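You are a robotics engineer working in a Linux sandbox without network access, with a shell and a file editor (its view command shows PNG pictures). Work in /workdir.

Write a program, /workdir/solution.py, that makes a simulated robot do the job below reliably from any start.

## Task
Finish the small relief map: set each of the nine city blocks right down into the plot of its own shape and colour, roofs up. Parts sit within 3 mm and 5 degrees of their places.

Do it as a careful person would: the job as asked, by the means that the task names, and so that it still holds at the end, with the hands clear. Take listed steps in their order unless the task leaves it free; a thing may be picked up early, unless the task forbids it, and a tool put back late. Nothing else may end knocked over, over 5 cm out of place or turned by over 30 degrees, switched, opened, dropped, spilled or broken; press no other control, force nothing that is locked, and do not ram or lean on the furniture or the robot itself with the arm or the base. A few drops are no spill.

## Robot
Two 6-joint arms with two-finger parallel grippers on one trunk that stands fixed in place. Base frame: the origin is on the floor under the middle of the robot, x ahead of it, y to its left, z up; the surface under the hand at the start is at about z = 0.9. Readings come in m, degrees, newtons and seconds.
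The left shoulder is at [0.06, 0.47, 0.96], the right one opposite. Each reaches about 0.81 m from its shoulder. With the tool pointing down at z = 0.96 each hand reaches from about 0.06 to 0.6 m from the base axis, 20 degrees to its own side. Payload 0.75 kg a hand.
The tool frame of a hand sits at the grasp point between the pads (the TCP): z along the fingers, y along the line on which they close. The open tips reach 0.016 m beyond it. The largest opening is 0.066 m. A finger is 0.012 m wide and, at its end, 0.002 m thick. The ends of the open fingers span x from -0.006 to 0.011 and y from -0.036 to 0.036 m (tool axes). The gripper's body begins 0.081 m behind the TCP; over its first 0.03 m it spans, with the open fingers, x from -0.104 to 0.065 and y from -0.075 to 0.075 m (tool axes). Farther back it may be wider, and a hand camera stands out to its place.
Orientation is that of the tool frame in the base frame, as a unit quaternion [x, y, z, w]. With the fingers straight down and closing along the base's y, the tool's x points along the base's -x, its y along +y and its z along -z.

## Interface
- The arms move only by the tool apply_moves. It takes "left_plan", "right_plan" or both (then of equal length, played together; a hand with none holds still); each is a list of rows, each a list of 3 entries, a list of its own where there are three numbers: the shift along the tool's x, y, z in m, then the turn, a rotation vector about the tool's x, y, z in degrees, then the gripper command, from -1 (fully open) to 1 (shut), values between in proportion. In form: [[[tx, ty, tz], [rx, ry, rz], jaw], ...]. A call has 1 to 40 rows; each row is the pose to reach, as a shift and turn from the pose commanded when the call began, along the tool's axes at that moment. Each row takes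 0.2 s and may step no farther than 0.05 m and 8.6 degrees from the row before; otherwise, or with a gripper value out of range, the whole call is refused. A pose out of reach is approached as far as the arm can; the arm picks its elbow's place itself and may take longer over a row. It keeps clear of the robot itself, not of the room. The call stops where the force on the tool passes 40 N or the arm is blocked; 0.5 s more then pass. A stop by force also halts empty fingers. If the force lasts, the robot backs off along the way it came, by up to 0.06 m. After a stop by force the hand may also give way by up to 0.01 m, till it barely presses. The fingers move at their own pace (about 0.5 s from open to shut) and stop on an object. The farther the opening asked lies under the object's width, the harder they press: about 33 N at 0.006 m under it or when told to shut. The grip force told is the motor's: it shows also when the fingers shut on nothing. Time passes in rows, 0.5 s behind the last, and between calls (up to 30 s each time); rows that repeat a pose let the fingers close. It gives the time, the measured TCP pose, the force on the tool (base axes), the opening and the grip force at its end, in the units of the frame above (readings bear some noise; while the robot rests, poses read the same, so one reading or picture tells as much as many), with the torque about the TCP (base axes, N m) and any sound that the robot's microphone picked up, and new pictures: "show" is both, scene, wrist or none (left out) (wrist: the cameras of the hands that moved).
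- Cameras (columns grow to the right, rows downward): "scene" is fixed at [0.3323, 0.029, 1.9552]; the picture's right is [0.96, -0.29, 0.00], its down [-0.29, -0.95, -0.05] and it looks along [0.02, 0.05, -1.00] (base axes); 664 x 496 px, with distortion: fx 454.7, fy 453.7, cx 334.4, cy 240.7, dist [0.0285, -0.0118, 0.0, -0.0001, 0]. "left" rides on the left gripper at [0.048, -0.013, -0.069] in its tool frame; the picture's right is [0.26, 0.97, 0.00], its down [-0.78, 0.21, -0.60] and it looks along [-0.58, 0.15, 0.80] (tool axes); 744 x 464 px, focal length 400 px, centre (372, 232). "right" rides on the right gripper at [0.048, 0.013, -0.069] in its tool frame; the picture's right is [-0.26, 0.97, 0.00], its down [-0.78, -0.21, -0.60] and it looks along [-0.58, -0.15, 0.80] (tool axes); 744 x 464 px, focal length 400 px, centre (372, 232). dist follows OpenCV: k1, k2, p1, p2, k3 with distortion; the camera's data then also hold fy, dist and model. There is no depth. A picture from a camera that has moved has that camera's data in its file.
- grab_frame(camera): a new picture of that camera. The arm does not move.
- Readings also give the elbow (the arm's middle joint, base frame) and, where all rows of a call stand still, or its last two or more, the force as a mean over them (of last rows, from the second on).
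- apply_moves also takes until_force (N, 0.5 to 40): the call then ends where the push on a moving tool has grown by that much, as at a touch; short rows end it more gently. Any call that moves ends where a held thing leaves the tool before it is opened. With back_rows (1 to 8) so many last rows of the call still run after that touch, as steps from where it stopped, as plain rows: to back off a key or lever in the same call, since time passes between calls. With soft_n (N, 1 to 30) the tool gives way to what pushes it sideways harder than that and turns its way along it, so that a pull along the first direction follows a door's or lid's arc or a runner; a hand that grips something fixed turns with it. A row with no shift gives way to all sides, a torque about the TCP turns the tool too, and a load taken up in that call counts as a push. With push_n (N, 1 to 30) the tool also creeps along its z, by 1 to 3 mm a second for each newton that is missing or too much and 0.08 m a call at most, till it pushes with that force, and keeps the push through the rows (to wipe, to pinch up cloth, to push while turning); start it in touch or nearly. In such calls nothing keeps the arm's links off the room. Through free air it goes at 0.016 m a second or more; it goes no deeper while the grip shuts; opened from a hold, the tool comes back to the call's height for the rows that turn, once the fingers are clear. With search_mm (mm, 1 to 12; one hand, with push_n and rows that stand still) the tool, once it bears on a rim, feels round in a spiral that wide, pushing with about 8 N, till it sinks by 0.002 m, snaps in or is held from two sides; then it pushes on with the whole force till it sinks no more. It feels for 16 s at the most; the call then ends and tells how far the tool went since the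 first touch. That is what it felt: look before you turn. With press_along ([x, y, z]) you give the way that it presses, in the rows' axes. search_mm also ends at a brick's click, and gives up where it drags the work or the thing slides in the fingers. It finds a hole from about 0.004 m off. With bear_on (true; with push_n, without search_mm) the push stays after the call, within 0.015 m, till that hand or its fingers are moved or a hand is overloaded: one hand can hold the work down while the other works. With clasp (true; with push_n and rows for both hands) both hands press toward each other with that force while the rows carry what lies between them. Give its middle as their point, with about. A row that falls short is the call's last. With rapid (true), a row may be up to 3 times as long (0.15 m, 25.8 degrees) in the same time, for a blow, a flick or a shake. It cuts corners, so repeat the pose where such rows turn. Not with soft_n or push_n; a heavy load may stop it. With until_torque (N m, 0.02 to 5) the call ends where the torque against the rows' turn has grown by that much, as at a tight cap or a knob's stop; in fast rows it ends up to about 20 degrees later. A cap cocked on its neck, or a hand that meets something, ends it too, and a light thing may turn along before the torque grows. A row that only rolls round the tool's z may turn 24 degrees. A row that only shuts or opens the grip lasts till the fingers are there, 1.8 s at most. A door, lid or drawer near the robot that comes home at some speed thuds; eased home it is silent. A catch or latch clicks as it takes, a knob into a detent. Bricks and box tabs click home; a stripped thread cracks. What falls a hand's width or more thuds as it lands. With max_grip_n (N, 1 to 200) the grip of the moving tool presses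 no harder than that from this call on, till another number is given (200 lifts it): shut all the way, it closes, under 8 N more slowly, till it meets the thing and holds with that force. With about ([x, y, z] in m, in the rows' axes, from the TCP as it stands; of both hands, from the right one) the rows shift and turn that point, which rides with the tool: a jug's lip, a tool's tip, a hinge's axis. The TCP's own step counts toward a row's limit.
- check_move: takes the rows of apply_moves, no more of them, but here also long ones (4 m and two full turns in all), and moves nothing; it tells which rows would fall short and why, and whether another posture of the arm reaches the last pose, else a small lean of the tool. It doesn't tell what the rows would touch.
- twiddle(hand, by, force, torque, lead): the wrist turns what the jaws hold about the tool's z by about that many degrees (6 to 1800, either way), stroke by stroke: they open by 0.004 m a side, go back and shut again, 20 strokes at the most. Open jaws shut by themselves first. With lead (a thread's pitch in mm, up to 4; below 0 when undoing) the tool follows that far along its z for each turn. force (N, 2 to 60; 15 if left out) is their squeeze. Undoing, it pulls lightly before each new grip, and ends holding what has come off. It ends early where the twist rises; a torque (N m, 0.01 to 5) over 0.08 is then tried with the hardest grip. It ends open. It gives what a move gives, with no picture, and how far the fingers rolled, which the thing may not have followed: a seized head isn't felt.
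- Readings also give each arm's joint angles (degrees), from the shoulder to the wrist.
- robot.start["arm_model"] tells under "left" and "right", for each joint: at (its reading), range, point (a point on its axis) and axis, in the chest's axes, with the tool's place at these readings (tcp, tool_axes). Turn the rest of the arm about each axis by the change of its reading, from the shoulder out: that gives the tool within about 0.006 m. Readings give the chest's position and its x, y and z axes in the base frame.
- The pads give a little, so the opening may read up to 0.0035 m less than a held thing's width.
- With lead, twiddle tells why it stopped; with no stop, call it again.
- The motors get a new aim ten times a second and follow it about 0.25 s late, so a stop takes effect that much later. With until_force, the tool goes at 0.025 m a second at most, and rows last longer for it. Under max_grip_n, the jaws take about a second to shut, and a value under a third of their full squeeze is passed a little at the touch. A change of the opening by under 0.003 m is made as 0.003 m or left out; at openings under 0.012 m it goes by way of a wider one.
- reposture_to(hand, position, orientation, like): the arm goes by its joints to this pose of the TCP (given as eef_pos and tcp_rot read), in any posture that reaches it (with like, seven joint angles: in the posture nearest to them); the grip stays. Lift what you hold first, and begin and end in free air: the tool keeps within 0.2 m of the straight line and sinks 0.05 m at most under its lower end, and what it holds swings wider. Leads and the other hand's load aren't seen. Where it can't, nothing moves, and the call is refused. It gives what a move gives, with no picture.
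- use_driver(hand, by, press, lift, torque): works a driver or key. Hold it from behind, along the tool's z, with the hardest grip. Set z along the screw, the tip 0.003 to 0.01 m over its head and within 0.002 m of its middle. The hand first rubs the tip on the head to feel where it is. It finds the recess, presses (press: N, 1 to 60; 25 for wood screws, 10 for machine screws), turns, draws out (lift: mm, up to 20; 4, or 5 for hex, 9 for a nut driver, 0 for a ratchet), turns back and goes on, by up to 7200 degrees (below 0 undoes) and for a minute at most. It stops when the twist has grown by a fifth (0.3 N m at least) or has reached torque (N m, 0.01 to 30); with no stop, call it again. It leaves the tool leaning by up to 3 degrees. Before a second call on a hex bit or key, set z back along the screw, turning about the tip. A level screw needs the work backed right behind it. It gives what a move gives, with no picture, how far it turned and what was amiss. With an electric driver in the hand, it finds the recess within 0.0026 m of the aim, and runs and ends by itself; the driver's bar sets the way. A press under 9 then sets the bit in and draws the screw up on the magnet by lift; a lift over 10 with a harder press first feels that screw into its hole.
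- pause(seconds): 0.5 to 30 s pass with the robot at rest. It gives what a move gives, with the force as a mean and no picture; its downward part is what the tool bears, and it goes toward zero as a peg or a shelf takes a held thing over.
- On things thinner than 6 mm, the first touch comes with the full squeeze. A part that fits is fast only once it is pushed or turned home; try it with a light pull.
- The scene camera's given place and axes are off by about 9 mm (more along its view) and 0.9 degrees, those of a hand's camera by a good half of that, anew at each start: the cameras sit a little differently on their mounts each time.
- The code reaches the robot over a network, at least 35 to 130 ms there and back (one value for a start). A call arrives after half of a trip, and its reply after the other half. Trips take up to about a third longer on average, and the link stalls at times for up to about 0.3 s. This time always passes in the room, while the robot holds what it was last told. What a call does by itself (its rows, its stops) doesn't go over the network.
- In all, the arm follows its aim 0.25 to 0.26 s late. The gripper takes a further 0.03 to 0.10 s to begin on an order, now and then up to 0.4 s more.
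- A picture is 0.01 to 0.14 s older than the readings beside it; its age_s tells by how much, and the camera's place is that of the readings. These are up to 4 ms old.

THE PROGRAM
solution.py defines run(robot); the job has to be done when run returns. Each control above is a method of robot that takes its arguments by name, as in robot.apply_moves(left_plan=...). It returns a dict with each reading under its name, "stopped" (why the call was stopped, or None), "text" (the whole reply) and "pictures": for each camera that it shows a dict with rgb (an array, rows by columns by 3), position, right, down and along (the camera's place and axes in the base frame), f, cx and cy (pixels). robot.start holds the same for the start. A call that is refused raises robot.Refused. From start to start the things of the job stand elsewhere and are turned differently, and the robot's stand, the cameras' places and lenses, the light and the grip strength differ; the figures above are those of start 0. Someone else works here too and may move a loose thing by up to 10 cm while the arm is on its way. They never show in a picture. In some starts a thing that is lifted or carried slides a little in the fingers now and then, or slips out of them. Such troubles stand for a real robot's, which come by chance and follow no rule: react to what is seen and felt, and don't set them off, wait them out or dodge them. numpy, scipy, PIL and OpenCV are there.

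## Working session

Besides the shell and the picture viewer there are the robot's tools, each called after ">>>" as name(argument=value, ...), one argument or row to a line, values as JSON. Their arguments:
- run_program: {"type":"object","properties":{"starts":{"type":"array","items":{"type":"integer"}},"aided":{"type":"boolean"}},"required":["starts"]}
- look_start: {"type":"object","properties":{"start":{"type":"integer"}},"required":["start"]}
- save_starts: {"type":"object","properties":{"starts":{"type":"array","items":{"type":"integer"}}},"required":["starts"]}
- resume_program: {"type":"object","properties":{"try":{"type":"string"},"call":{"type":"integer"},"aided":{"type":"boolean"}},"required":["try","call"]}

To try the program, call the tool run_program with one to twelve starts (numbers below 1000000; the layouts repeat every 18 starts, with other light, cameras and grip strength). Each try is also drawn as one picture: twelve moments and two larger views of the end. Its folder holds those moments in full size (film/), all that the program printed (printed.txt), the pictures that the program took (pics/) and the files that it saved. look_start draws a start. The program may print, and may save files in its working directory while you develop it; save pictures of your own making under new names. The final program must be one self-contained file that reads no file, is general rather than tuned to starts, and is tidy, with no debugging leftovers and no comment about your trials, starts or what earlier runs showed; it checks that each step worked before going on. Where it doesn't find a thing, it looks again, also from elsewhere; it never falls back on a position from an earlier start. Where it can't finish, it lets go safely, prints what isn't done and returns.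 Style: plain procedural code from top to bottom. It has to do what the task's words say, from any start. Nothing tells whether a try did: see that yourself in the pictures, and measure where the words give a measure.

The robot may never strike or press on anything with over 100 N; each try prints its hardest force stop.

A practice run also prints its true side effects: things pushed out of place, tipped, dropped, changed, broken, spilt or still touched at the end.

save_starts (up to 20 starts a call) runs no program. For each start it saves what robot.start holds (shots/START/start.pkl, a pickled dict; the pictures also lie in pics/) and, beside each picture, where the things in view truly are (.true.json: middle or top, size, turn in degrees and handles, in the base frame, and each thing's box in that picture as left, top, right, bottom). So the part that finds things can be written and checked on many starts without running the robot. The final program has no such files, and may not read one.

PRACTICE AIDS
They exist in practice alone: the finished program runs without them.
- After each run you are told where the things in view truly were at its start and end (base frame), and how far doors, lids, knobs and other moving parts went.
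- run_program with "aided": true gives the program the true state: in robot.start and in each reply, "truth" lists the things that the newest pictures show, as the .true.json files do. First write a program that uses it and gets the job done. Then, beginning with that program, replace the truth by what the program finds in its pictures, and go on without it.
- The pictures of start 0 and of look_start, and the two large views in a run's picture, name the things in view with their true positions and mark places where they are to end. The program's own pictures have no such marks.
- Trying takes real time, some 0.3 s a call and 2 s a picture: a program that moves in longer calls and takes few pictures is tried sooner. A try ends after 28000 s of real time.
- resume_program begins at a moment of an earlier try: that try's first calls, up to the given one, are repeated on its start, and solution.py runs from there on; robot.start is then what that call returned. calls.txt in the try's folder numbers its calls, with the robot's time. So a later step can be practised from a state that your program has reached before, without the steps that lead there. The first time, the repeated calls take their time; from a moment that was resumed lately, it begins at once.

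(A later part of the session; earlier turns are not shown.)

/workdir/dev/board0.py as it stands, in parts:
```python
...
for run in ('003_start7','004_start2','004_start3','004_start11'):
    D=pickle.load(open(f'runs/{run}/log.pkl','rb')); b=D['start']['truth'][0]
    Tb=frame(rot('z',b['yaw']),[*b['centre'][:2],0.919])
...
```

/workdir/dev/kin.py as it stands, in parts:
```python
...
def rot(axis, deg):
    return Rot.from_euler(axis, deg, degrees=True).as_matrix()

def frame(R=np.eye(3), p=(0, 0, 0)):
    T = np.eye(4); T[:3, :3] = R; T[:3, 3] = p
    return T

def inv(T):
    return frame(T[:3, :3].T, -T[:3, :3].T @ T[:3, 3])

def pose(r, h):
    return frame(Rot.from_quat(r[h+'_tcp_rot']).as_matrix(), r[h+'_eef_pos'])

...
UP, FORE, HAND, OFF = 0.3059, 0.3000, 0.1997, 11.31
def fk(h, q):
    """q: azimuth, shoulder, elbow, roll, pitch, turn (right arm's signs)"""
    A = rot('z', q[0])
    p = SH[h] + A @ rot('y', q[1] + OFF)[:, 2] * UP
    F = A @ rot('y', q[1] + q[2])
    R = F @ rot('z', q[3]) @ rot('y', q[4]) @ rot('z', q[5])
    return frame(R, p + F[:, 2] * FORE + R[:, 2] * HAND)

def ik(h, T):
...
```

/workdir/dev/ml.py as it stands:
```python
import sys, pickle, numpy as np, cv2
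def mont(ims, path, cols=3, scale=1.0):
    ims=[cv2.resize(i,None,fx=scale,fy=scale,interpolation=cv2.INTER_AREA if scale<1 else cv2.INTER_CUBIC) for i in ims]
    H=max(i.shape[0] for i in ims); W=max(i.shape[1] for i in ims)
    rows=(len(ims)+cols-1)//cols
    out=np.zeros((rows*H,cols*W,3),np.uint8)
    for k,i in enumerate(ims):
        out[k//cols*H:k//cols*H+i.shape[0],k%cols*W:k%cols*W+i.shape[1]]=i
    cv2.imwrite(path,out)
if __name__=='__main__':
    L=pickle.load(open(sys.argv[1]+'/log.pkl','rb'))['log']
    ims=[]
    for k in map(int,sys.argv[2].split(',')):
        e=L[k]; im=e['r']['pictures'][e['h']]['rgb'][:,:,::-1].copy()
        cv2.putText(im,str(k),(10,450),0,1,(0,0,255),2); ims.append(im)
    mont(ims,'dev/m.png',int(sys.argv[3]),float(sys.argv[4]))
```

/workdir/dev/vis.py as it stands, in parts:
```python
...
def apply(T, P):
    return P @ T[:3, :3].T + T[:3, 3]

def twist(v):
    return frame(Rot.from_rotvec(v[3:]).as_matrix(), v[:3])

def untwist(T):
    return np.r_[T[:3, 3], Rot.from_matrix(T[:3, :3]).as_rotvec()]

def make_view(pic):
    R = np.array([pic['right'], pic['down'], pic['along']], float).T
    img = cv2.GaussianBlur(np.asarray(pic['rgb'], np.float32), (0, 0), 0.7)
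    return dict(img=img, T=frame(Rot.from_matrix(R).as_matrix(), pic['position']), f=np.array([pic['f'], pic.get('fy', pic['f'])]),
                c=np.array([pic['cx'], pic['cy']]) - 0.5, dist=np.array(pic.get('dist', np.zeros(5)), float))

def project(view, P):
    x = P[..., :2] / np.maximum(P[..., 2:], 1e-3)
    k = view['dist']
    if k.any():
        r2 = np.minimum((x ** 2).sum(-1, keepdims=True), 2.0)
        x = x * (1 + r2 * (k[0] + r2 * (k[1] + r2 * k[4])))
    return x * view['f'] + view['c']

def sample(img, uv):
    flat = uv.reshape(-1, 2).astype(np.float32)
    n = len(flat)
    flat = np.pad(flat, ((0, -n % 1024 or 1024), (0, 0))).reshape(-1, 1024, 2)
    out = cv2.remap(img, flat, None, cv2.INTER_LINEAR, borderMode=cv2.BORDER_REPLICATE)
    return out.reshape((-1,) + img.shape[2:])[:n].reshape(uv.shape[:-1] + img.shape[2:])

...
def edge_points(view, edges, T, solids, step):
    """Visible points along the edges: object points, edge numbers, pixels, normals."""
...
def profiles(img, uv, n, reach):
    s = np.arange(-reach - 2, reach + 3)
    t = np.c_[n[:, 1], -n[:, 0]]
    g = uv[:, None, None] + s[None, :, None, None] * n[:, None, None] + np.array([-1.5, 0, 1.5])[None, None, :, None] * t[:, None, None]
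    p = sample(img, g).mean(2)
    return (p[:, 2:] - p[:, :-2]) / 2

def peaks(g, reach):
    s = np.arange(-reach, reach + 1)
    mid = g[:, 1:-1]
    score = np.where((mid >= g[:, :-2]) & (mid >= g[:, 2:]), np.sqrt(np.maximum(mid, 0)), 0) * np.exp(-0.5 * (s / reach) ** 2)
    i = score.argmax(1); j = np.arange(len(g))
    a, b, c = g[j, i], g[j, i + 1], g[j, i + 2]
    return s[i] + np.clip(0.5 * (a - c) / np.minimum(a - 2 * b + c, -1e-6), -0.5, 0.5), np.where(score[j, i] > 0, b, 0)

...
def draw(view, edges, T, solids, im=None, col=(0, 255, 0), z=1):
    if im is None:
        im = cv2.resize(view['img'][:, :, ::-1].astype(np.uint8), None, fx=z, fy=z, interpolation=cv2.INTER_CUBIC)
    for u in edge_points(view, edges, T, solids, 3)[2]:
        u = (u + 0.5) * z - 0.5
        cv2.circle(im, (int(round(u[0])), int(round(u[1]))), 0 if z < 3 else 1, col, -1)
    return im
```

View /workdir/dev/m.png

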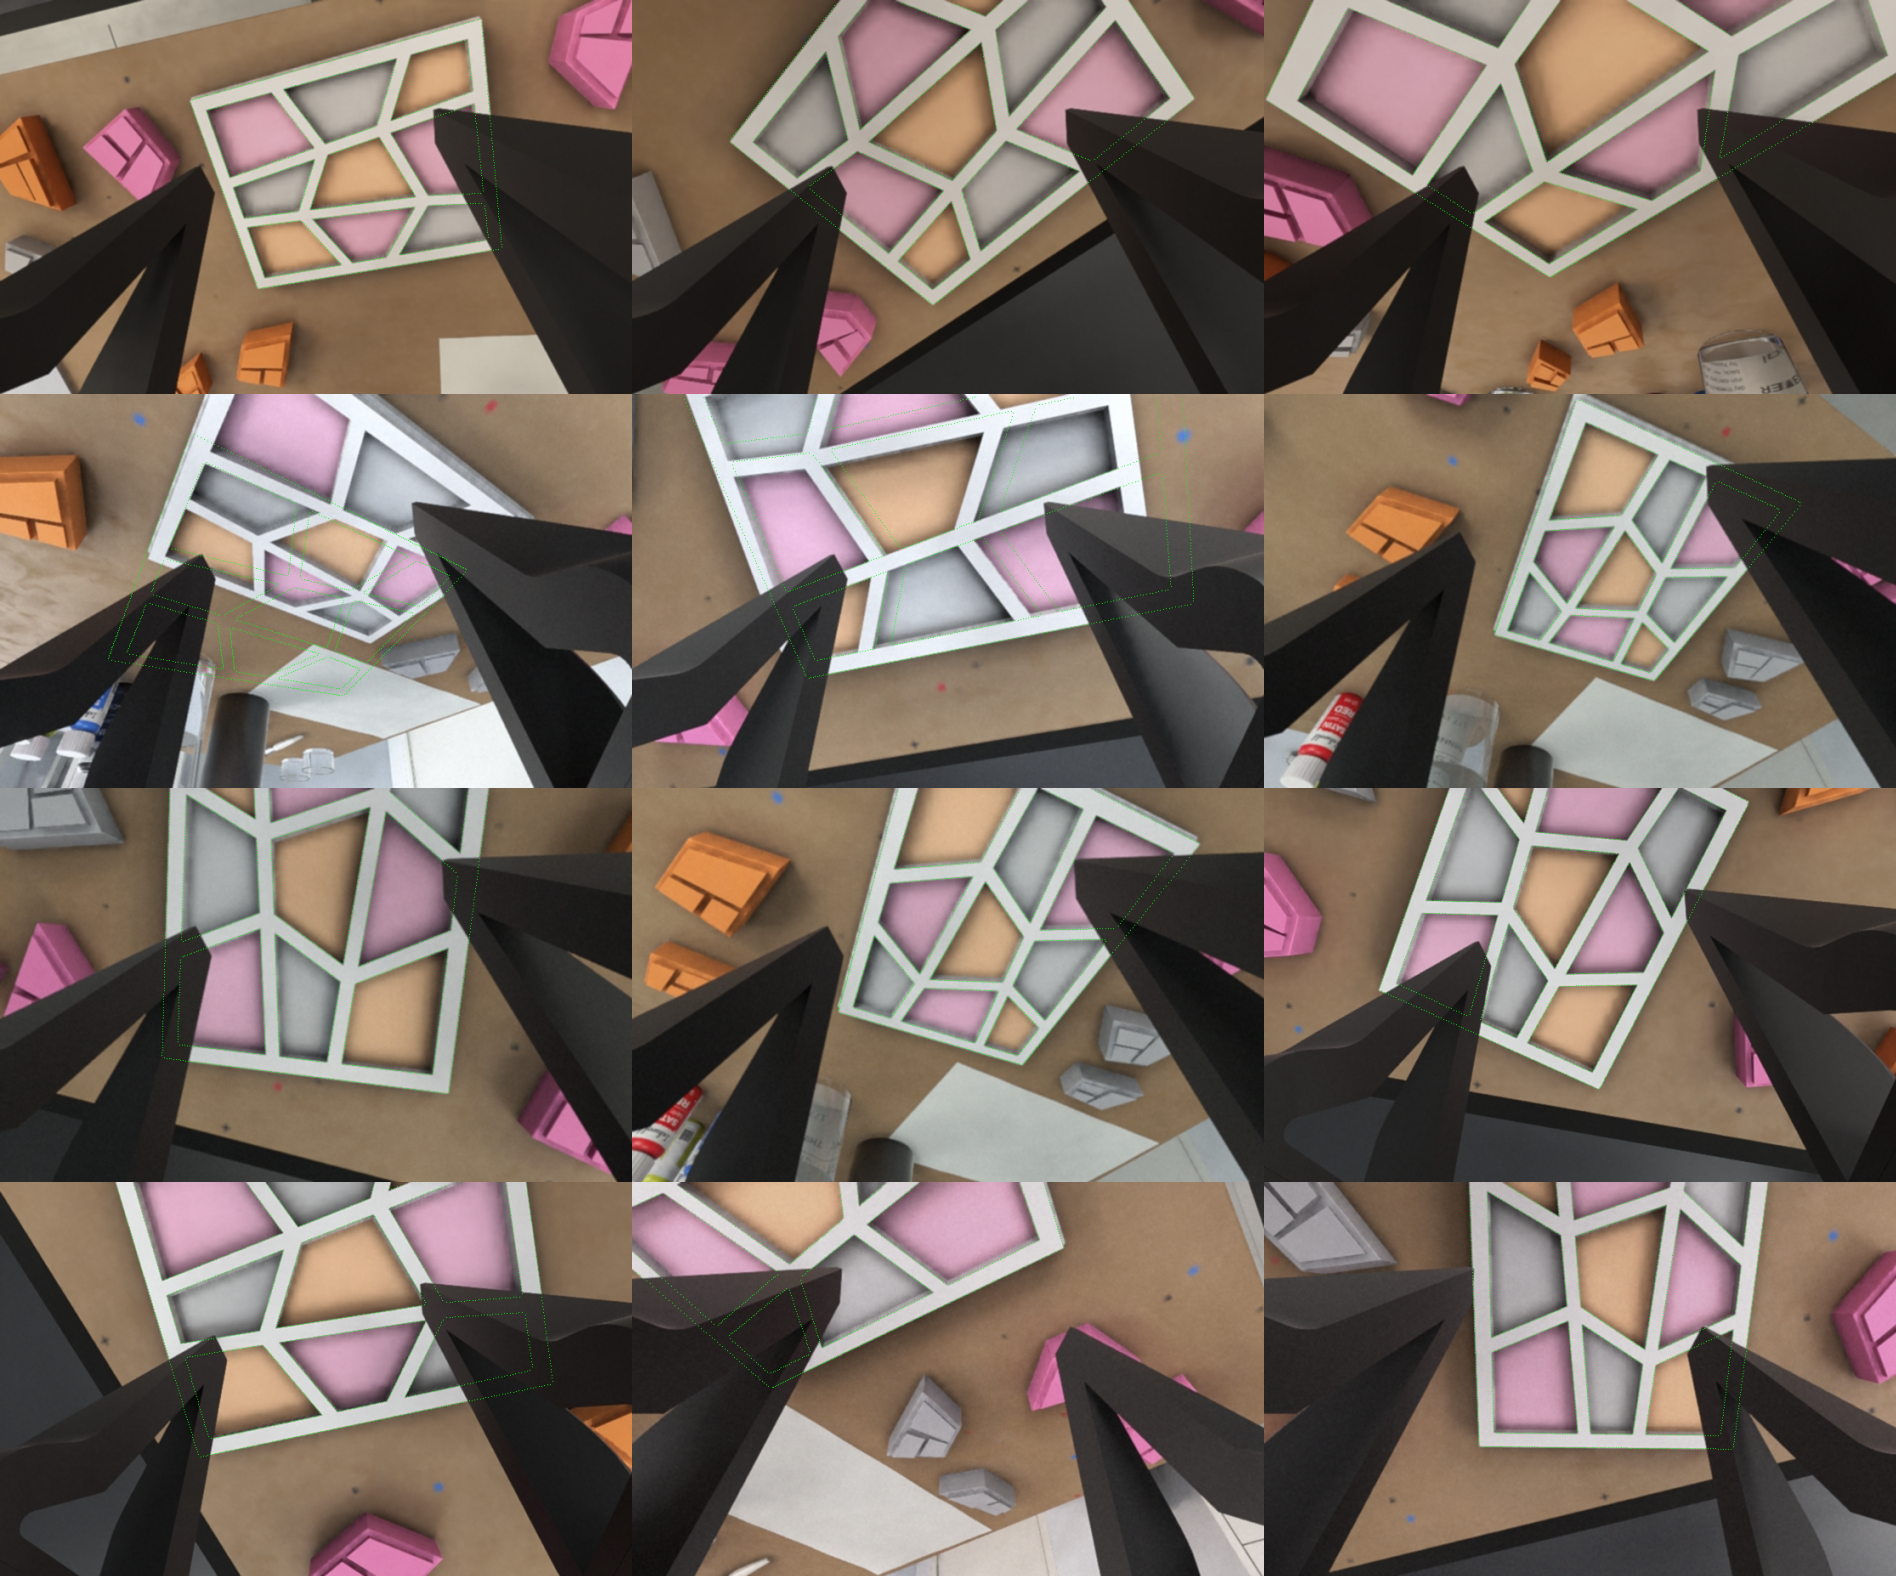

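```bash
cd /workdir; cat > dev/t.py <<'E'
import pickle,sys; sys.path.insert(0,'dev')
from vis import *
np.set_printoptions(precision=1,suppress=True,linewidth=170)
plots,data=pickle.load(open('dev/board0.pkl','rb'))
for d in data:
    if len(d['k'])<200 or d['e'].std()>0.6: continue
    Tc=d['Tb']@inv(d['T'])
    tool=Tc@inv(d['Tread'])@d['tool']
    E=inv(d['tool'])@tool
    w=Rot.from_matrix(tool[:3,:3]@d['tool'][:3,:3].T).as_rotvec(degrees=True)
    print(d['run'][4:],d['h'][0],d['i'],d['q'].round().astype(int),'world',(tool-d['tool'])[:3,3]*1000,w,'tool',E[:3,3]*1000,np.degrees(untwist(E)[3:]))
E
python3 dev/t.py
```

```text
start7 r 1 [ 45  22  54  16 118  50] world [-3.5  0.6  1.3] [-1.6 -2.6  3.9] tool [ 3.8  0.6 -0. ] [ 2.8 -2.6 -3.1]
start7 r 2 [ 45  22  66  15 107  48] world [-3.  -0.6 -0. ] [-1.6 -2.6  4.7] tool [ 2.8 -0.6  1.1] [ 3.1 -2.7 -3.8]
start7 r 3 [44 15 79  3 96 15] world [-0.4 -3.2  1.9] [-2.5 -2.1  5.3] tool [ 2.2 -2.6 -1.5] [ 4.2 -0.6 -4.6]
start7 r 4 [ 46  18  78   0  85 -14] world [ 1.  -2.9  1.6] [-3.2 -2.4  5.4] tool [ 2.  -2.4 -1.6] [ 3.7  1.6 -5.4]
start7 r 5 [ 46  18  78   0  84 -63] world [ 3.9 -2.5  1.7] [-3.6 -2.3  5.5] tool [ 3.6 -2.9 -1.8] [ 1.   4.1 -5.5]
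start7 r 6 [ 50  17  72  -9  91 -99] world [ 5.5 -0.2  5.4] [-3.9 -2.3  4.8] tool [ 5.6 -2.5 -4.6] [-1.4  4.  -5. ]
start7 r 7 [  54    6   89  -18   68 -131] world [5.3 3.6 7.8] [-4.8 -3.2  4.8] tool [ 8.5 -2.7 -4.8] [-2.8  2.4 -6.5]
start7 r 8 [  53   15   86  -15   65 -132] world [5.1 4.6 5. ] [-4.5 -3.1  5.4] tool [ 7.2 -3.7 -2.7] [-2.8  2.3 -6.8]
start7 r 9 [ 48  25  68   0  87 -73] world [ 4.1 -1.2  1.2] [-3.6 -2.5  5.3] tool [ 3.1 -2.9 -1.2] [ 0.3  4.4 -5.3]
start7 r 10 [47 19 77  0 85  6] world [-0.  -1.9  0.9] [-3.  -2.6  5.4] tool [ 1.3 -1.4 -0.9] [ 4.1 -0.  -5.4]
start7 r 11 [46 19 77  0 85 76] world [-0.1  1.4  1. ] [-3.  -2.7  5.4] tool [ 0.8  1.1 -1. ] [ 1.3 -3.9 -5.4]
start7 r 12 [ 43  14  76   9  85 122] world [1.1 2.  0.7] [-3.  -3.4  5.1] tool [ 1.9  1.4 -0.4] [-1.8 -3.6 -5.5]
start7 r 13 [ 43  14  88   1  77 123] world [1.8 1.7 0.8] [-3.1 -2.7  5.9] tool [ 1.4  2.1 -0.8] [-2.  -3.5 -6. ]
start7 r 14 [44 14 88  0 77 44] world [-0.3 -1.3  0.6] [-3.1 -2.5  5.9] tool [ 0.3 -1.3 -0.6] [ 3.1 -2.5 -5.9]
start2 r 7 [42 -4 91  1 93 -1] world [-7.3  5.5 14. ] [-1.1 -6.2  3.5] tool [  1.7   9.1 -13.9] [ 5.1 -3.8 -3.5]
start2 r 9 [ 36  -5 110  14  60 -42] world [-8.5 -1.8  9.5] [-1.5 -7.   3.6] tool [  0.6   7.5 -10.4] [ 5.4 -0.7 -5.9]
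start2 r 10 [ 42   4  91   1  85 -90] world [ 0.8  0.7 13.1] [-0.2 -6.   4.2] tool [ -0.2  -1.1 -13.1] [ 4.3  4.2 -4.3]
start2 r 11 [  49   -1   96  -16   66 -138] world [-1.  10.6 22.6] [-0.7 -5.3  5.3] tool [ 10.4 -10.7 -20.1] [ 0.6  5.  -5.6]
start2 r 12 [  48   -4  106  -16   52 -147] world [-3.9 11.9 22.7] [-0.8 -5.4  5.8] tool [ 12.  -12.6 -19.3] [ 0.4  4.6 -6.4]
start2 r 14 [42  5 91  0 85 90] world [-1.6 15.  12.3] [-1.1 -5.4  4.3] tool [ 12.2   8.8 -12.4] [-3.2 -4.5 -4.2]
start2 r 15 [ 35  -1  96  17  66 138] world [ 2.1  6.7 15.7] [-1.7 -6.   3.2] tool [ 13.   -0.1 -11.3] [-4.3  0.1 -5.5]
start2 r 16 [ 36  -4 106  17  52 146] world [ 0.2  5.9 17.1] [-2.  -6.1  3.7] tool [ 13.1  -2.7 -12.1] [-3.7  1.  -6.4]
start3 r 7 [43  0 86  0 94  0] world [8.5 0.9 8.6] [-0.9 -0.5 -0.4] tool [-6.8 -5.2 -8.6] [1.  0.2 0.4]
start3 r 8 [43 -1 98  0 73  0] world [8.  2.1 8.4] [-0.8 -0.5 -0. ] tool [-8.6 -3.9 -7.1] [ 0.9  0.2 -0.1]
start3 r 9 [ 38  -1 105  13  60 -41] world [4.4 5.8 7.3] [-1.2 -0.7  0.2] tool [-9.  -2.6 -4.5] [ 0.8  0.9 -0.5]
start3 r 10 [ 43   8  86   0  86 -90] world [-2.   7.4  5.8] [-1.  -1.5 -0.2] tool [-6.8 -3.6 -5.8] [0.4 1.8 0.2]
start3 r 11 [  50    3   91  -16   67 -140] world [-6.6  2.4  5.7] [ 0.  -1.9 -0.3] tool [-3.  -3.9 -7.6] [-0.5  1.9  0.1]
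start3 r 12 [  49    0  102  -16   53 -147] world [-7.1  2.5  4.5] [ 0.1 -1.9  0. ] tool [-2.6 -5.1 -6.6] [-0.6  1.7 -0.3]
start3 r 13 [  51    9   93  -18   68 -118] world [-5.7  6.4  4.9] [-0.2 -1.9 -0. ] tool [-4.3 -5.8 -6.8] [-0.  2. -0.]
start3 r 14 [44  9 86  0 86 89] world [ 2.4 -6.5  4.6] [-0.9 -2.   0.2] tool [-6.3 -2.9 -4.5] [-0.9 -2.  -0.2]
start3 r 15 [ 37   3  90  16  67 140] world [-4.1 -6.1  2.7] [-0.3 -1.1 -0.3] tool [-5.2 -2.3 -5.4] [-1.2  0.1 -0.2]
start3 r 16 [ 37   0 102  16  53 147] world [-5.5 -4.1  1.6] [-0.2 -1.1  0. ] tool [-4.5 -3.1 -4.4] [-0.9  0.3 -0.6]
start3 r 17 [43  8 80  0 92  0] world [9.  1.8 7.5] [-0.8 -0.5 -0.3] tool [-7.9 -4.8 -7.5] [1.  0.2 0.3]
start11 r 7 [52 13 70  0 98  0] world [-1.3 -9.4 18.7] [-1.5 -0.8  2.9] tool [  8.3  -5.  -18.6] [ 1.6  0.6 -2.9]
start11 r 8 [52 11 84 -1 77  0] world [-3.1 -9.7 16. ] [-1.7 -1.1  3.4] tool [  7.   -3.8 -17.2] [ 1.4  0.6 -3.7]
start11 r 9 [ 47  11  90  12  64 -38] world [ -0.7 -12.7  12.2] [-1.9 -1.5  3.7] tool [  8.1  -1.2 -15.6] [ 0.5  1.6 -4.1]
start11 r 10 [ 52  21  67  -1  92 -90] world [ 6.6 -6.2 17.5] [-2.  -1.4  3. ] tool [  9.2   1.  -17.4] [-0.6  2.4 -3. ]
start11 r 11 [  57   16   74  -16   71 -141] world [ 2.  -0.5 20.8] [-2.2 -2.2  2.7] tool [ 10.    1.6 -18.3] [-1.5  1.3 -3.6]
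start11 r 12 [  57   12   88  -16   55 -149] world [ 0.2 -0.4 19.6] [-2.3 -2.3  2.9] tool [  9.5   0.8 -17.1] [-1.3  0.8 -4.1]
start11 r 14 [52 22 67  0 93 90] world [-2.6  1.6 16.8] [-1.2 -1.3  3.1] tool [  2.9  -0.6 -16.8] [ 0.1 -1.8 -3. ]
start11 r 15 [ 46  16  74  14  71 142] world [ 2.   0.4 16.7] [-2.2 -2.1  3. ] tool [  7.3   1.9 -15.1] [-1.  -1.9 -3.7]
start11 r 16 [ 46  12  87  14  55 149] world [ 0.8 -1.1 16.2] [-2.3 -2.1  3.2] tool [  7.1   1.1 -14.6] [-0.9 -1.5 -4.2]
start11 r 17 [52 22 60 -1 98  0] world [-1.6 -7.4 17.6] [-1.4 -0.9  2.9] tool [  7.   -3.6 -17.4] [ 1.6  0.5 -2.9]
start11 l 47 [-56  33  38   0 109   0] world [-0.5 -1.7  8.9] [ 0.6 -1.7 -0.5] tool [-1.2 -1.3 -8.9] [-1.8 -0.4  0.5]
start11 l 48 [-57  27  61   0  84   0] world [-0.9 -1.2  7.4] [ 0.8 -2.1 -1.2] tool [-1.7 -1.4 -7.2] [-1.9 -0.5  1.5]
start11 l 49 [-61  26  69  12  70 -36] world [-1.5 -2.3  7.9] [ 1.1 -2.6 -1.5] tool [-2.3 -2.6 -7.6] [-1.6 -1.8  2.1]
start11 l 50 [-57  45  26   0 110 -90] world [ 1.2 -0.8  7.4] [ 1.6 -2.5 -0.4] tool [-0.7 -1.3 -7.4] [ 0.  -2.9  0.4]
start11 l 51 [ -52   34   45  -14   82 -145] world [1.4 2.3 4.4] [ 2.4 -2.2 -0.5] tool [-0.3 -1.5 -5. ] [ 1.9 -2.3  1.4]
start11 l 52 [ -52   27   64  -13   63 -152] world [0.2 2.6 3.7] [ 2.5 -2.2 -1. ] tool [-0.4 -0.7 -4.5] [ 1.9 -2.   2.1]
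start11 l 53 [ -52   39   44  -16   85 -125] world [2.2 1.4 3.5] [ 2.3 -2.4 -0.7] tool [-0.7 -1.7 -4. ] [ 1.3 -2.9  1.2]
start11 l 54 [-57  45  26   0 109  90] world [-2.8 -0.3  7.1] [ 1.2 -1.  -0.5] tool [-2.4 -1.3 -7.1] [0.5 1.5 0.4]
start11 l 55 [-61  34  46  14  81 145] world [-3.   1.   8.2] [ 2.2 -1.7 -0.5] tool [ 0.4  0.3 -8.8] [2.3 0.5 1.6]
start11 l 56 [-61  27  65  14  62 152] world [-3.2  1.   6.9] [ 2.3 -1.8 -1. ] tool [ 0.6  1.  -7.5] [2.1 0.1 2.3]
```

```bash
cd /workdir; cat > dev/t.py <<'E'
import pickle,sys; sys.path.insert(0,'dev')
from vis import *
from scipy.optimize import least_squares
np.set_printoptions(precision=1,suppress=True,linewidth=170)
plots,data=pickle.load(open('dev/board0.pkl','rb'))
data=[d for d in data if len(d['k'])>200 and d['e'].std()<0.6]
print((inv(data[0]['tool'])@data[0]['Tread']).round(4).tolist(),(inv(data[-1]['tool'])@data[-1]['Tread']).round(4).tolist())
def lever(h,q):
    A=rot('z',q[0]); e=A@rot('y',q[1]+OFF)[:,2]*UP; F=A@rot('y',q[1]+q[2]); w=e+F[:,2]*FORE
    R=F@rot('z',q[3])@rot('y',q[4]); t=w+R[:,2]*0.09
    g=np.array([0,0,-1.]); ay=A[:,1]
    return np.array([np.cross(0.5*e*0.8+ (e+w)/2*1.0+t*1.0,g)@ay/1.0, np.cross((w-e)/2+t-e,g)@ay, np.cross(t-w,g)@F[:,2], np.cross(t-w,g)@R[:,1]])
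for mode in (0,1,2):
  print('mode',mode)
  for key in sorted({(d['run'],d['h']) for d in data}):
    ds=[d for d in data if (d['run'],d['h'])==key]; h=key[1]
    def res(x,show=False):
        out=[]
        for d in ds:
            q=ik(h,d['tool']); q2=q+x[:6]
            if mode==1: q2[1:5]+=x[15:19]*lever(h,q)
            tool=fk(h,q2)
            if mode==2: tool=tool@twist(np.r_[0,0,0,np.radians(x[15:18])])
            cam=tool@inv(d['tool'])@d['Tread']@twist(np.r_[x[6:9]/1000,np.radians(x[9:12])])
            B=d['Tb']@twist(np.r_[x[12:14]/1000,0,0,0,np.radians(x[14])])
            true=B@inv(d['T']); M=inv(d['Tread'])@d['tool']
            a,b=cam@M,true@M
            out.append(np.r_[(b-a)[:3,3]*1000,Rot.from_matrix(b[:3,:3]@a[:3,:3].T).as_rotvec(degrees=True)])
        out=np.array(out)
        if show: return out
        return np.r_[(out*[1,1,1,4,4,4]).ravel(),x[:6]/3,x[6:9]/4,x[9:12]/0.5,x[12:14]/0.4,x[14]/0.4,x[15:]/np.array([5,5,20,20])]
    r=least_squares(res,np.zeros(19)); o=res(r.x,True)
    print(key,'off',r.x[:6],'cam',r.x[6:12],'sag',r.x[15:],'rms',(o.std(0)*[1,1,1,10,10,10]))
E
python3 dev/t.py
```

```text
[[-0.2559, -0.7743, -0.5788, 0.047], [0.9667, -0.2049, -0.1533, 0.0141], [0.0001, -0.5988, 0.8009, -0.0694], [0.0, 0.0, 0.0, 1.0]] [[0.2553, -0.7759, -0.577, 0.0478], [0.9669, 0.2042, 0.1532, -0.0127], [-0.0011, -0.597, 0.8023, -0.069], [0.0, 0.0, 0.0, 1.0]]
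mode 0
('003_start7', 'right') off [ 1.6  0.6 -1.  -4.2  0.9 -3.8] cam [-1.3 -2.4 -1.9  0.1  0.3  0.1] sag [0. 0. 0. 0.] rms [0.5 0.7 0.8 1.3 1.1 0.9]
('004_start11', 'left') off [-0.8  0.5 -0.7  2.4  0.5  0.6] cam [-0.9  4.  -5.8 -0.6 -0.4 -0.3] sag [0. 0. 0. 0.] rms [0.4 0.4 0.7 0.8 0.6 1.1]
('004_start11', 'right') off [ 0.6  0.2 -0.9 -2.1  1.1 -1.8] cam [ -1.6   3.1 -14.9   0.2   0.2   0.1] sag [0. 0. 0. 0.] rms [0.7 0.6 0.6 2.  1.4 1.1]
('004_start2', 'right') off [ 2.8 -1.3  1.2 -4.4 -3.6 -1.9] cam [  2.9   0.1 -12.6  -0.3  -0.3  -0.3] sag [0. 0. 0. 0.] rms [0.7 0.8 0.9 1.3 1.3 0.8]
('004_start3', 'right') off [ 0.7 -0.2 -0.5 -1.5  0.2  1.2] cam [-1.3  8.   2.5  0.5  0.1  0.1] sag [0. 0. 0. 0.] rms [0.7 0.5 1.  2.3 3.  1.2]
mode 1
('003_start7', 'right') off [ 1.6  0.5 -2.  -4.2  0.9 -3.7] cam [-1.4 -2.4 -1.9  0.   0.3  0.1] sag [ 0.1  2.2 -3.8 -0.2] rms [0.6 0.7 0.8 1.2 1.2 0.9]
('004_start11', 'left') off [-0.8  0.3 -2.2  2.4  0.6  0.6] cam [-0.9  4.  -5.9 -0.6 -0.4 -0.3] sag [ 0.2  3.4 -0.5 -6.4] rms [0.4 0.4 0.5 0.8 0.6 1. ]
('004_start11', 'right') off [ 0.6  0.1 -1.5 -2.1  1.2 -1.8] cam [ -1.6   2.8 -14.6   0.2   0.2   0.1] sag [0.1 1.1 4.2 0.5] rms [0.7 0.6 0.5 1.8 1.5 1.2]
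('004_start2', 'right') off [ 2.8 -2.   0.9 -4.4 -3.5 -1.8] cam [  2.9   0.1 -12.5  -0.3  -0.3  -0.3] sag [ 1.2  0.7  4.6 -5.6] rms [0.5 0.6 0.7 2.  1.  0.9]
('004_start3', 'right') off [ 0.7 -0.5 -0.5 -1.5  0.3  1.3] cam [-1.3  8.1  2.3  0.5  0.1  0.1] sag [ 0.5  0.   0.5 -6. ] rms [0.7 0.5 1.  2.1 3.  1.2]
mode 2
('003_start7', 'right') off [ 1.6  0.6 -1.  -4.2  0.9 -0.1] cam [-0.8 -2.4 -1.9  0.1 -0.   0. ] sag [-0.3 -0.1 -3.8  0. ] rms [0.5 0.7 0.8 1.2 1.1 0.9]
('004_start11', 'left') off [-0.8  0.5 -0.7  2.4  0.5  0. ] cam [-1.5  4.7 -5.7 -0.1 -0.  -0. ] sag [ 0.3 -0.6  0.6  0. ] rms [0.5 0.4 0.7 0.7 0.7 1.1]
('004_start11', 'right') off [ 0.6  0.2 -0.9 -2.1  1.1 -0. ] cam [ -1.2   2.7 -15.   -0.   -0.   -0. ] sag [-0.3  0.2 -1.8  0. ] rms [0.7 0.6 0.6 2.  1.4 1.1]
('004_start2', 'right') off [ 2.8 -1.3  1.2 -4.4 -3.6 -0. ] cam [  2.3   0.6 -12.6  -0.    0.   -0. ] sag [ 0.5 -0.2 -2.   0. ] rms [0.7 0.8 0.9 1.3 1.2 0.8]
('004_start3', 'right') off [ 0.7 -0.2 -0.5 -1.5  0.2  0. ] cam [-1.1  7.   2.3 -0.2 -0.  -0. ] sag [-0.4  0.6  1.3  0. ] rms [0.7 0.5 1.  2.3 2.9 1.2]
```

```bash
cd /workdir
python3 - <<'E'
import pickle,sys,cv2; sys.path.insert(0,'dev')
from ml import mont
L=pickle.load(open('runs/004_start11/log.pkl','rb'))['log']
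ims=[]
for k in (6,4):
    im=L[k]['r']['pictures']['right']['rgb'][:,:,::-1]
    im=(255*(im/255)**0.5).astype('uint8')
    ims+=[im[100:330,130:330],im[90:320,470:670]] if k==6 else [im[120:350,200:400],im[100:330,380:580]]
mont(ims,'dev/m.png',4,2.4)
E
```

```text
(no output)
```

View /workdir/dev/m.png

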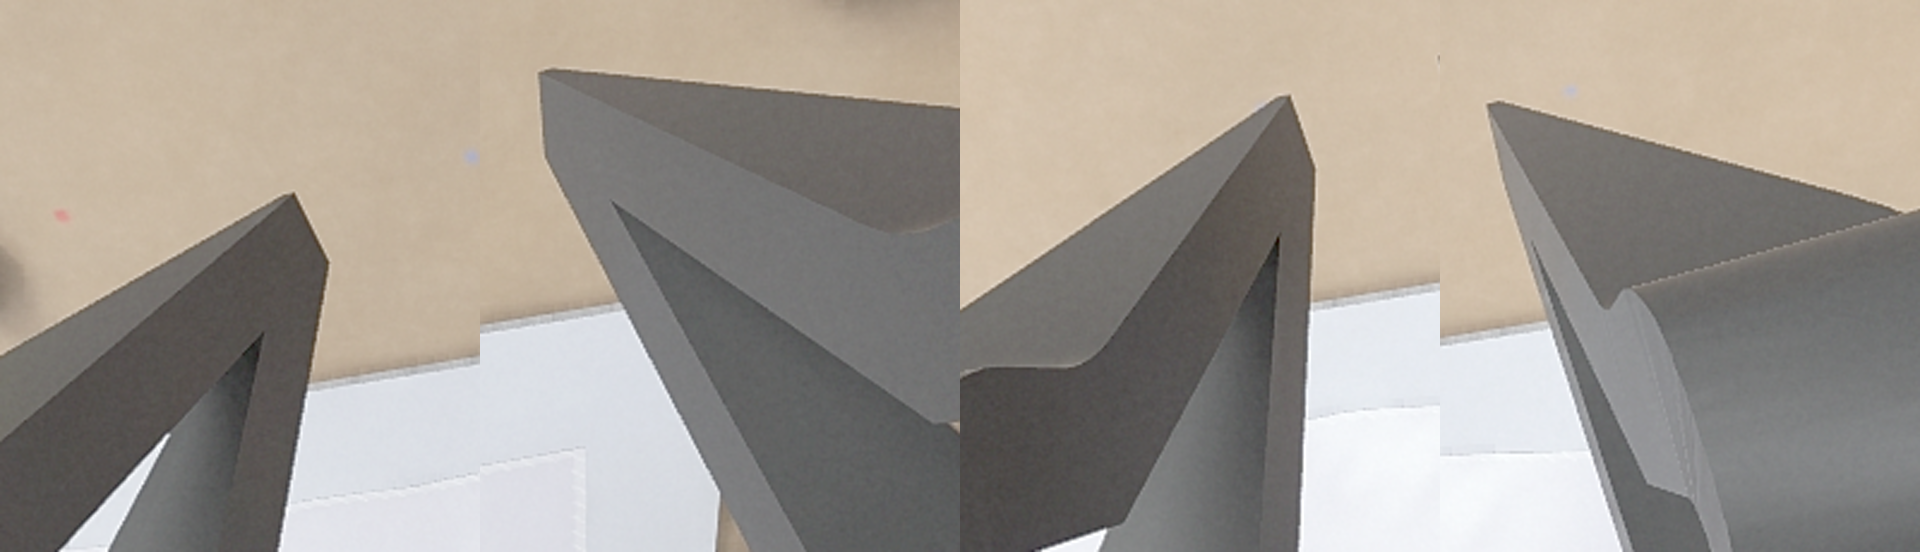

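```bash
cd /workdir; cat > dev/finger0.py <<'E'
import pickle,sys; sys.path.insert(0,'dev')
from vis import *
from ml import mont
from scipy.optimize import least_squares
np.set_printoptions(precision=2,suppress=True,linewidth=170)
plots,bdata=pickle.load(open('dev/board0.pkl','rb'))
bdata=[d for d in bdata if len(d['k'])>200 and d['e'].std()<0.6]
# xa,xb,zt,t,ka,kb,ky,y0,kin
F=np.array([-6,6,16,1.5,0.15,0.3,0.45,0,0.0])
def fedges(F,w):
    xa,xb,zt,t,ka,kb,ky,y0,ki=F; out=[]
    for s in (1,-1):
        y=w*500+y0; L=35
        a=[xa,s*y,zt]; b=[xb,s*y,zt]; c=[xb,s*(y+t),zt]
        a2=[xa-ka*L,s*(y+ki*L),zt-L]; c2=[xb+kb*L,s*(y+t+ky*L),zt-L]
        e=np.array([[a2,a],[a,b],[c,c2]])
        out.append(e if s<0 else e[:,::-1])
    return np.concatenate(out)/1000
def meas(v,T,w,reach):
    V=np.log(v['img'].max(2)+10)
    E=fedges(F,w); P,k,uv,n=edge_points(v,E,T,[],4)
    c=project(v,apply(T,np.array([[0,(w/2+0.005),-0.005],[0,-(w/2+0.005),-0.005]])))[k//3]
    n=n*np.sign(((uv-c)*n).sum(1))[:,None]
    off,st=peaks(profiles(V,uv,n,reach),reach)
    return P,k,n,uv+off[:,None]*n,np.clip(st/0.1,0,1)**2
sets=[]
for run in ('004_start2','004_start3','004_start11'):
    D=pickle.load(open(f'runs/{run}/log.pkl','rb'))
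    for h in ('right','left'):
        es=[e for e in D['log'] if e['h']==h and e['tag']=='jaw' and e['jaw']<=0]
        es+= [e for e in D['log'] if e['h']==h and e['tag'] and e['tag'][0]=='block'][:3]
        vs=[(make_view(e['r']['pictures'][h]),e['r'][h+'_width']) for e in es]
        M=inv(pose(es[0]['r'],h))@vs[0][0]['T']
        v,w=vs[2]; V=cv2.GaussianBlur(np.clip(v['img'].max(2),50,110),(0,0),3)
        P,k,n,_,_=meas(v,inv(M),w,3); g=np.mgrid[-15:16:1.5,-15:16:1.5,-24:25:3].reshape(3,-1).T/1000
        uv=project(v,apply(inv(M),P[::3])[None]+g[:,None]); sc=(sample(V,uv+4*n[::3])-sample(V,uv-4*n[::3])).sum(1)
        T=frame(p=g[sc.argmax()])@inv(M)
        sets.append(dict(run=run,h=h,vs=vs,M=M,T=T,b=[d for d in bdata if d['run']==run and d['h']==h]))
    del D
X=np.zeros((len(sets),15))
for j,s in enumerate(sets): X[j,6:9]=(inv(s['M'])@inv(s['T']))[:3,3]*1000
mount=lambda s,x:s['M']@twist(np.r_[x[6:9]/1000,np.radians(x[9:12])])
for reach in (25,15,8,4,3):
    for j,s in enumerate(sets):
        s['m']=[meas(v,inv(mount(s,X[j])),w,reach) for v,w in s['vs']]
    def res(x):
        out=[]; f=x[:9]
        for s,y in zip(sets,x[9:].reshape(-1,15)):
            Mt=mount(s,y); T=inv(Mt)
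            for (v,w),(P,k,n,tg,wt) in zip(s['vs'],s['m']):
                C=apply(T,fedges(f,w)); nn=np.cross(C[:,0],C[:,1]); nn/=np.linalg.norm(nn[:,:2],axis=1)[:,None]
                out.append(((nn[k,:2]*(tg-v['c'])/v['f']).sum(1)+nn[k,2])*400*wt/max(1,reach/5))
            for d in s['b']:
                a=fk(s['h'],ik(s['h'],d['tool'])+y[:6]); b=d['Tb']@twist(np.r_[y[12:14]/1000,0,0,0,np.radians(y[14])])@inv(d['T'])@T
                out.append(np.r_[(b-a)[:3,3]*1000,Rot.from_matrix(b[:3,:3]@a[:3,:3].T).as_rotvec(degrees=True)*4])
            out.append(np.r_[y[:6]/3,y[6:9]/6,y[9:12]/0.5,y[12:15]/0.4])
        return np.concatenate(out)
    r=least_squares(res,np.r_[F,X.ravel()],loss='cauchy',f_scale=1,max_nfev=8,x_scale='jac')
    F=r.x[:9]; X=r.x[9:].reshape(-1,15); print(reach,F,np.median(np.abs(r.fun)))
for s,x in zip(sets,X): print(s['run'],s['h'],x,mount(s,x)[:3,3]*1000)
ims=[]
for s,x in zip(sets,X):
    for v,w in s['vs'][1:3]: ims.append(draw(v,fedges(F,w),inv(mount(s,x)),[])[60:400,60:684])
mont(ims,'dev/m.png',3,1)
E
time python3 dev/finger0.py
```

```text
25 [-5.33  5.98 17.7   2.27  0.18  0.25  0.34 -0.13  0.03] 0.18008419525915365
15 [-5.33  5.98 17.7   2.27  0.18  0.25  0.34 -0.13  0.03] 0.2935785034813935
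8 [-5.33  5.98 17.7   2.27  0.18  0.25  0.34 -0.13  0.03] 0.532999044873611
4 [-5.33  5.98 17.7   2.27  0.18  0.25  0.34 -0.13  0.03] 0.7918721267744289
3 [-5.33  5.99 17.7   2.27  0.18  0.25  0.34 -0.13  0.03] 0.6895823240687022
004_start2 right [ 0.93 -1.41 -0.09 -1.49  0.5   0.53  2.95  0.44 -3.69 -0.5   0.03  0.16  0.07  0.04  0.53] [ 49.8   15.83 -72.24]
004_start2 left [ 0.    0.   -0.   -0.   -0.   -0.    3.   -0.96 -1.3  -0.48 -0.07 -0.62 -0.   -0.   -0.  ] [ 49.66 -10.02 -69.52]
004_start3 right [ 0.33 -0.77 -0.59 -0.96  0.41 -0.02 -0.2   7.49 11.21 -0.2  -0.04  0.5   0.01  0.21  0.06] [ 37.98   9.44 -63.59]
004_start3 left [-0.    0.   -0.    0.   -0.   -0.   -4.39 -1.11  5.2  -0.52 -0.09  0.    0.   -0.   -0.  ] [ 44.31 -16.45 -64.43]
004_start11 right [ 0.27 -0.75 -0.59 -0.7   0.3  27.31 -2.54  3.21 -6.81 -0.24  0.34  0.39 -0.04  0.15  0.4 ] [ 50.02  12.05 -76.62]
004_start11 left [       0.77       22.43        3.18        2.97        1.53 10676881.86       -1.42        4.01        2.16       -0.13       -0.13       -0.33        0.04       -0.13
       -0.1 ] [ 42.94 -12.89 -69.49]
real	0m16.214s
user	0m18.425s
sys	0m0.318s
```

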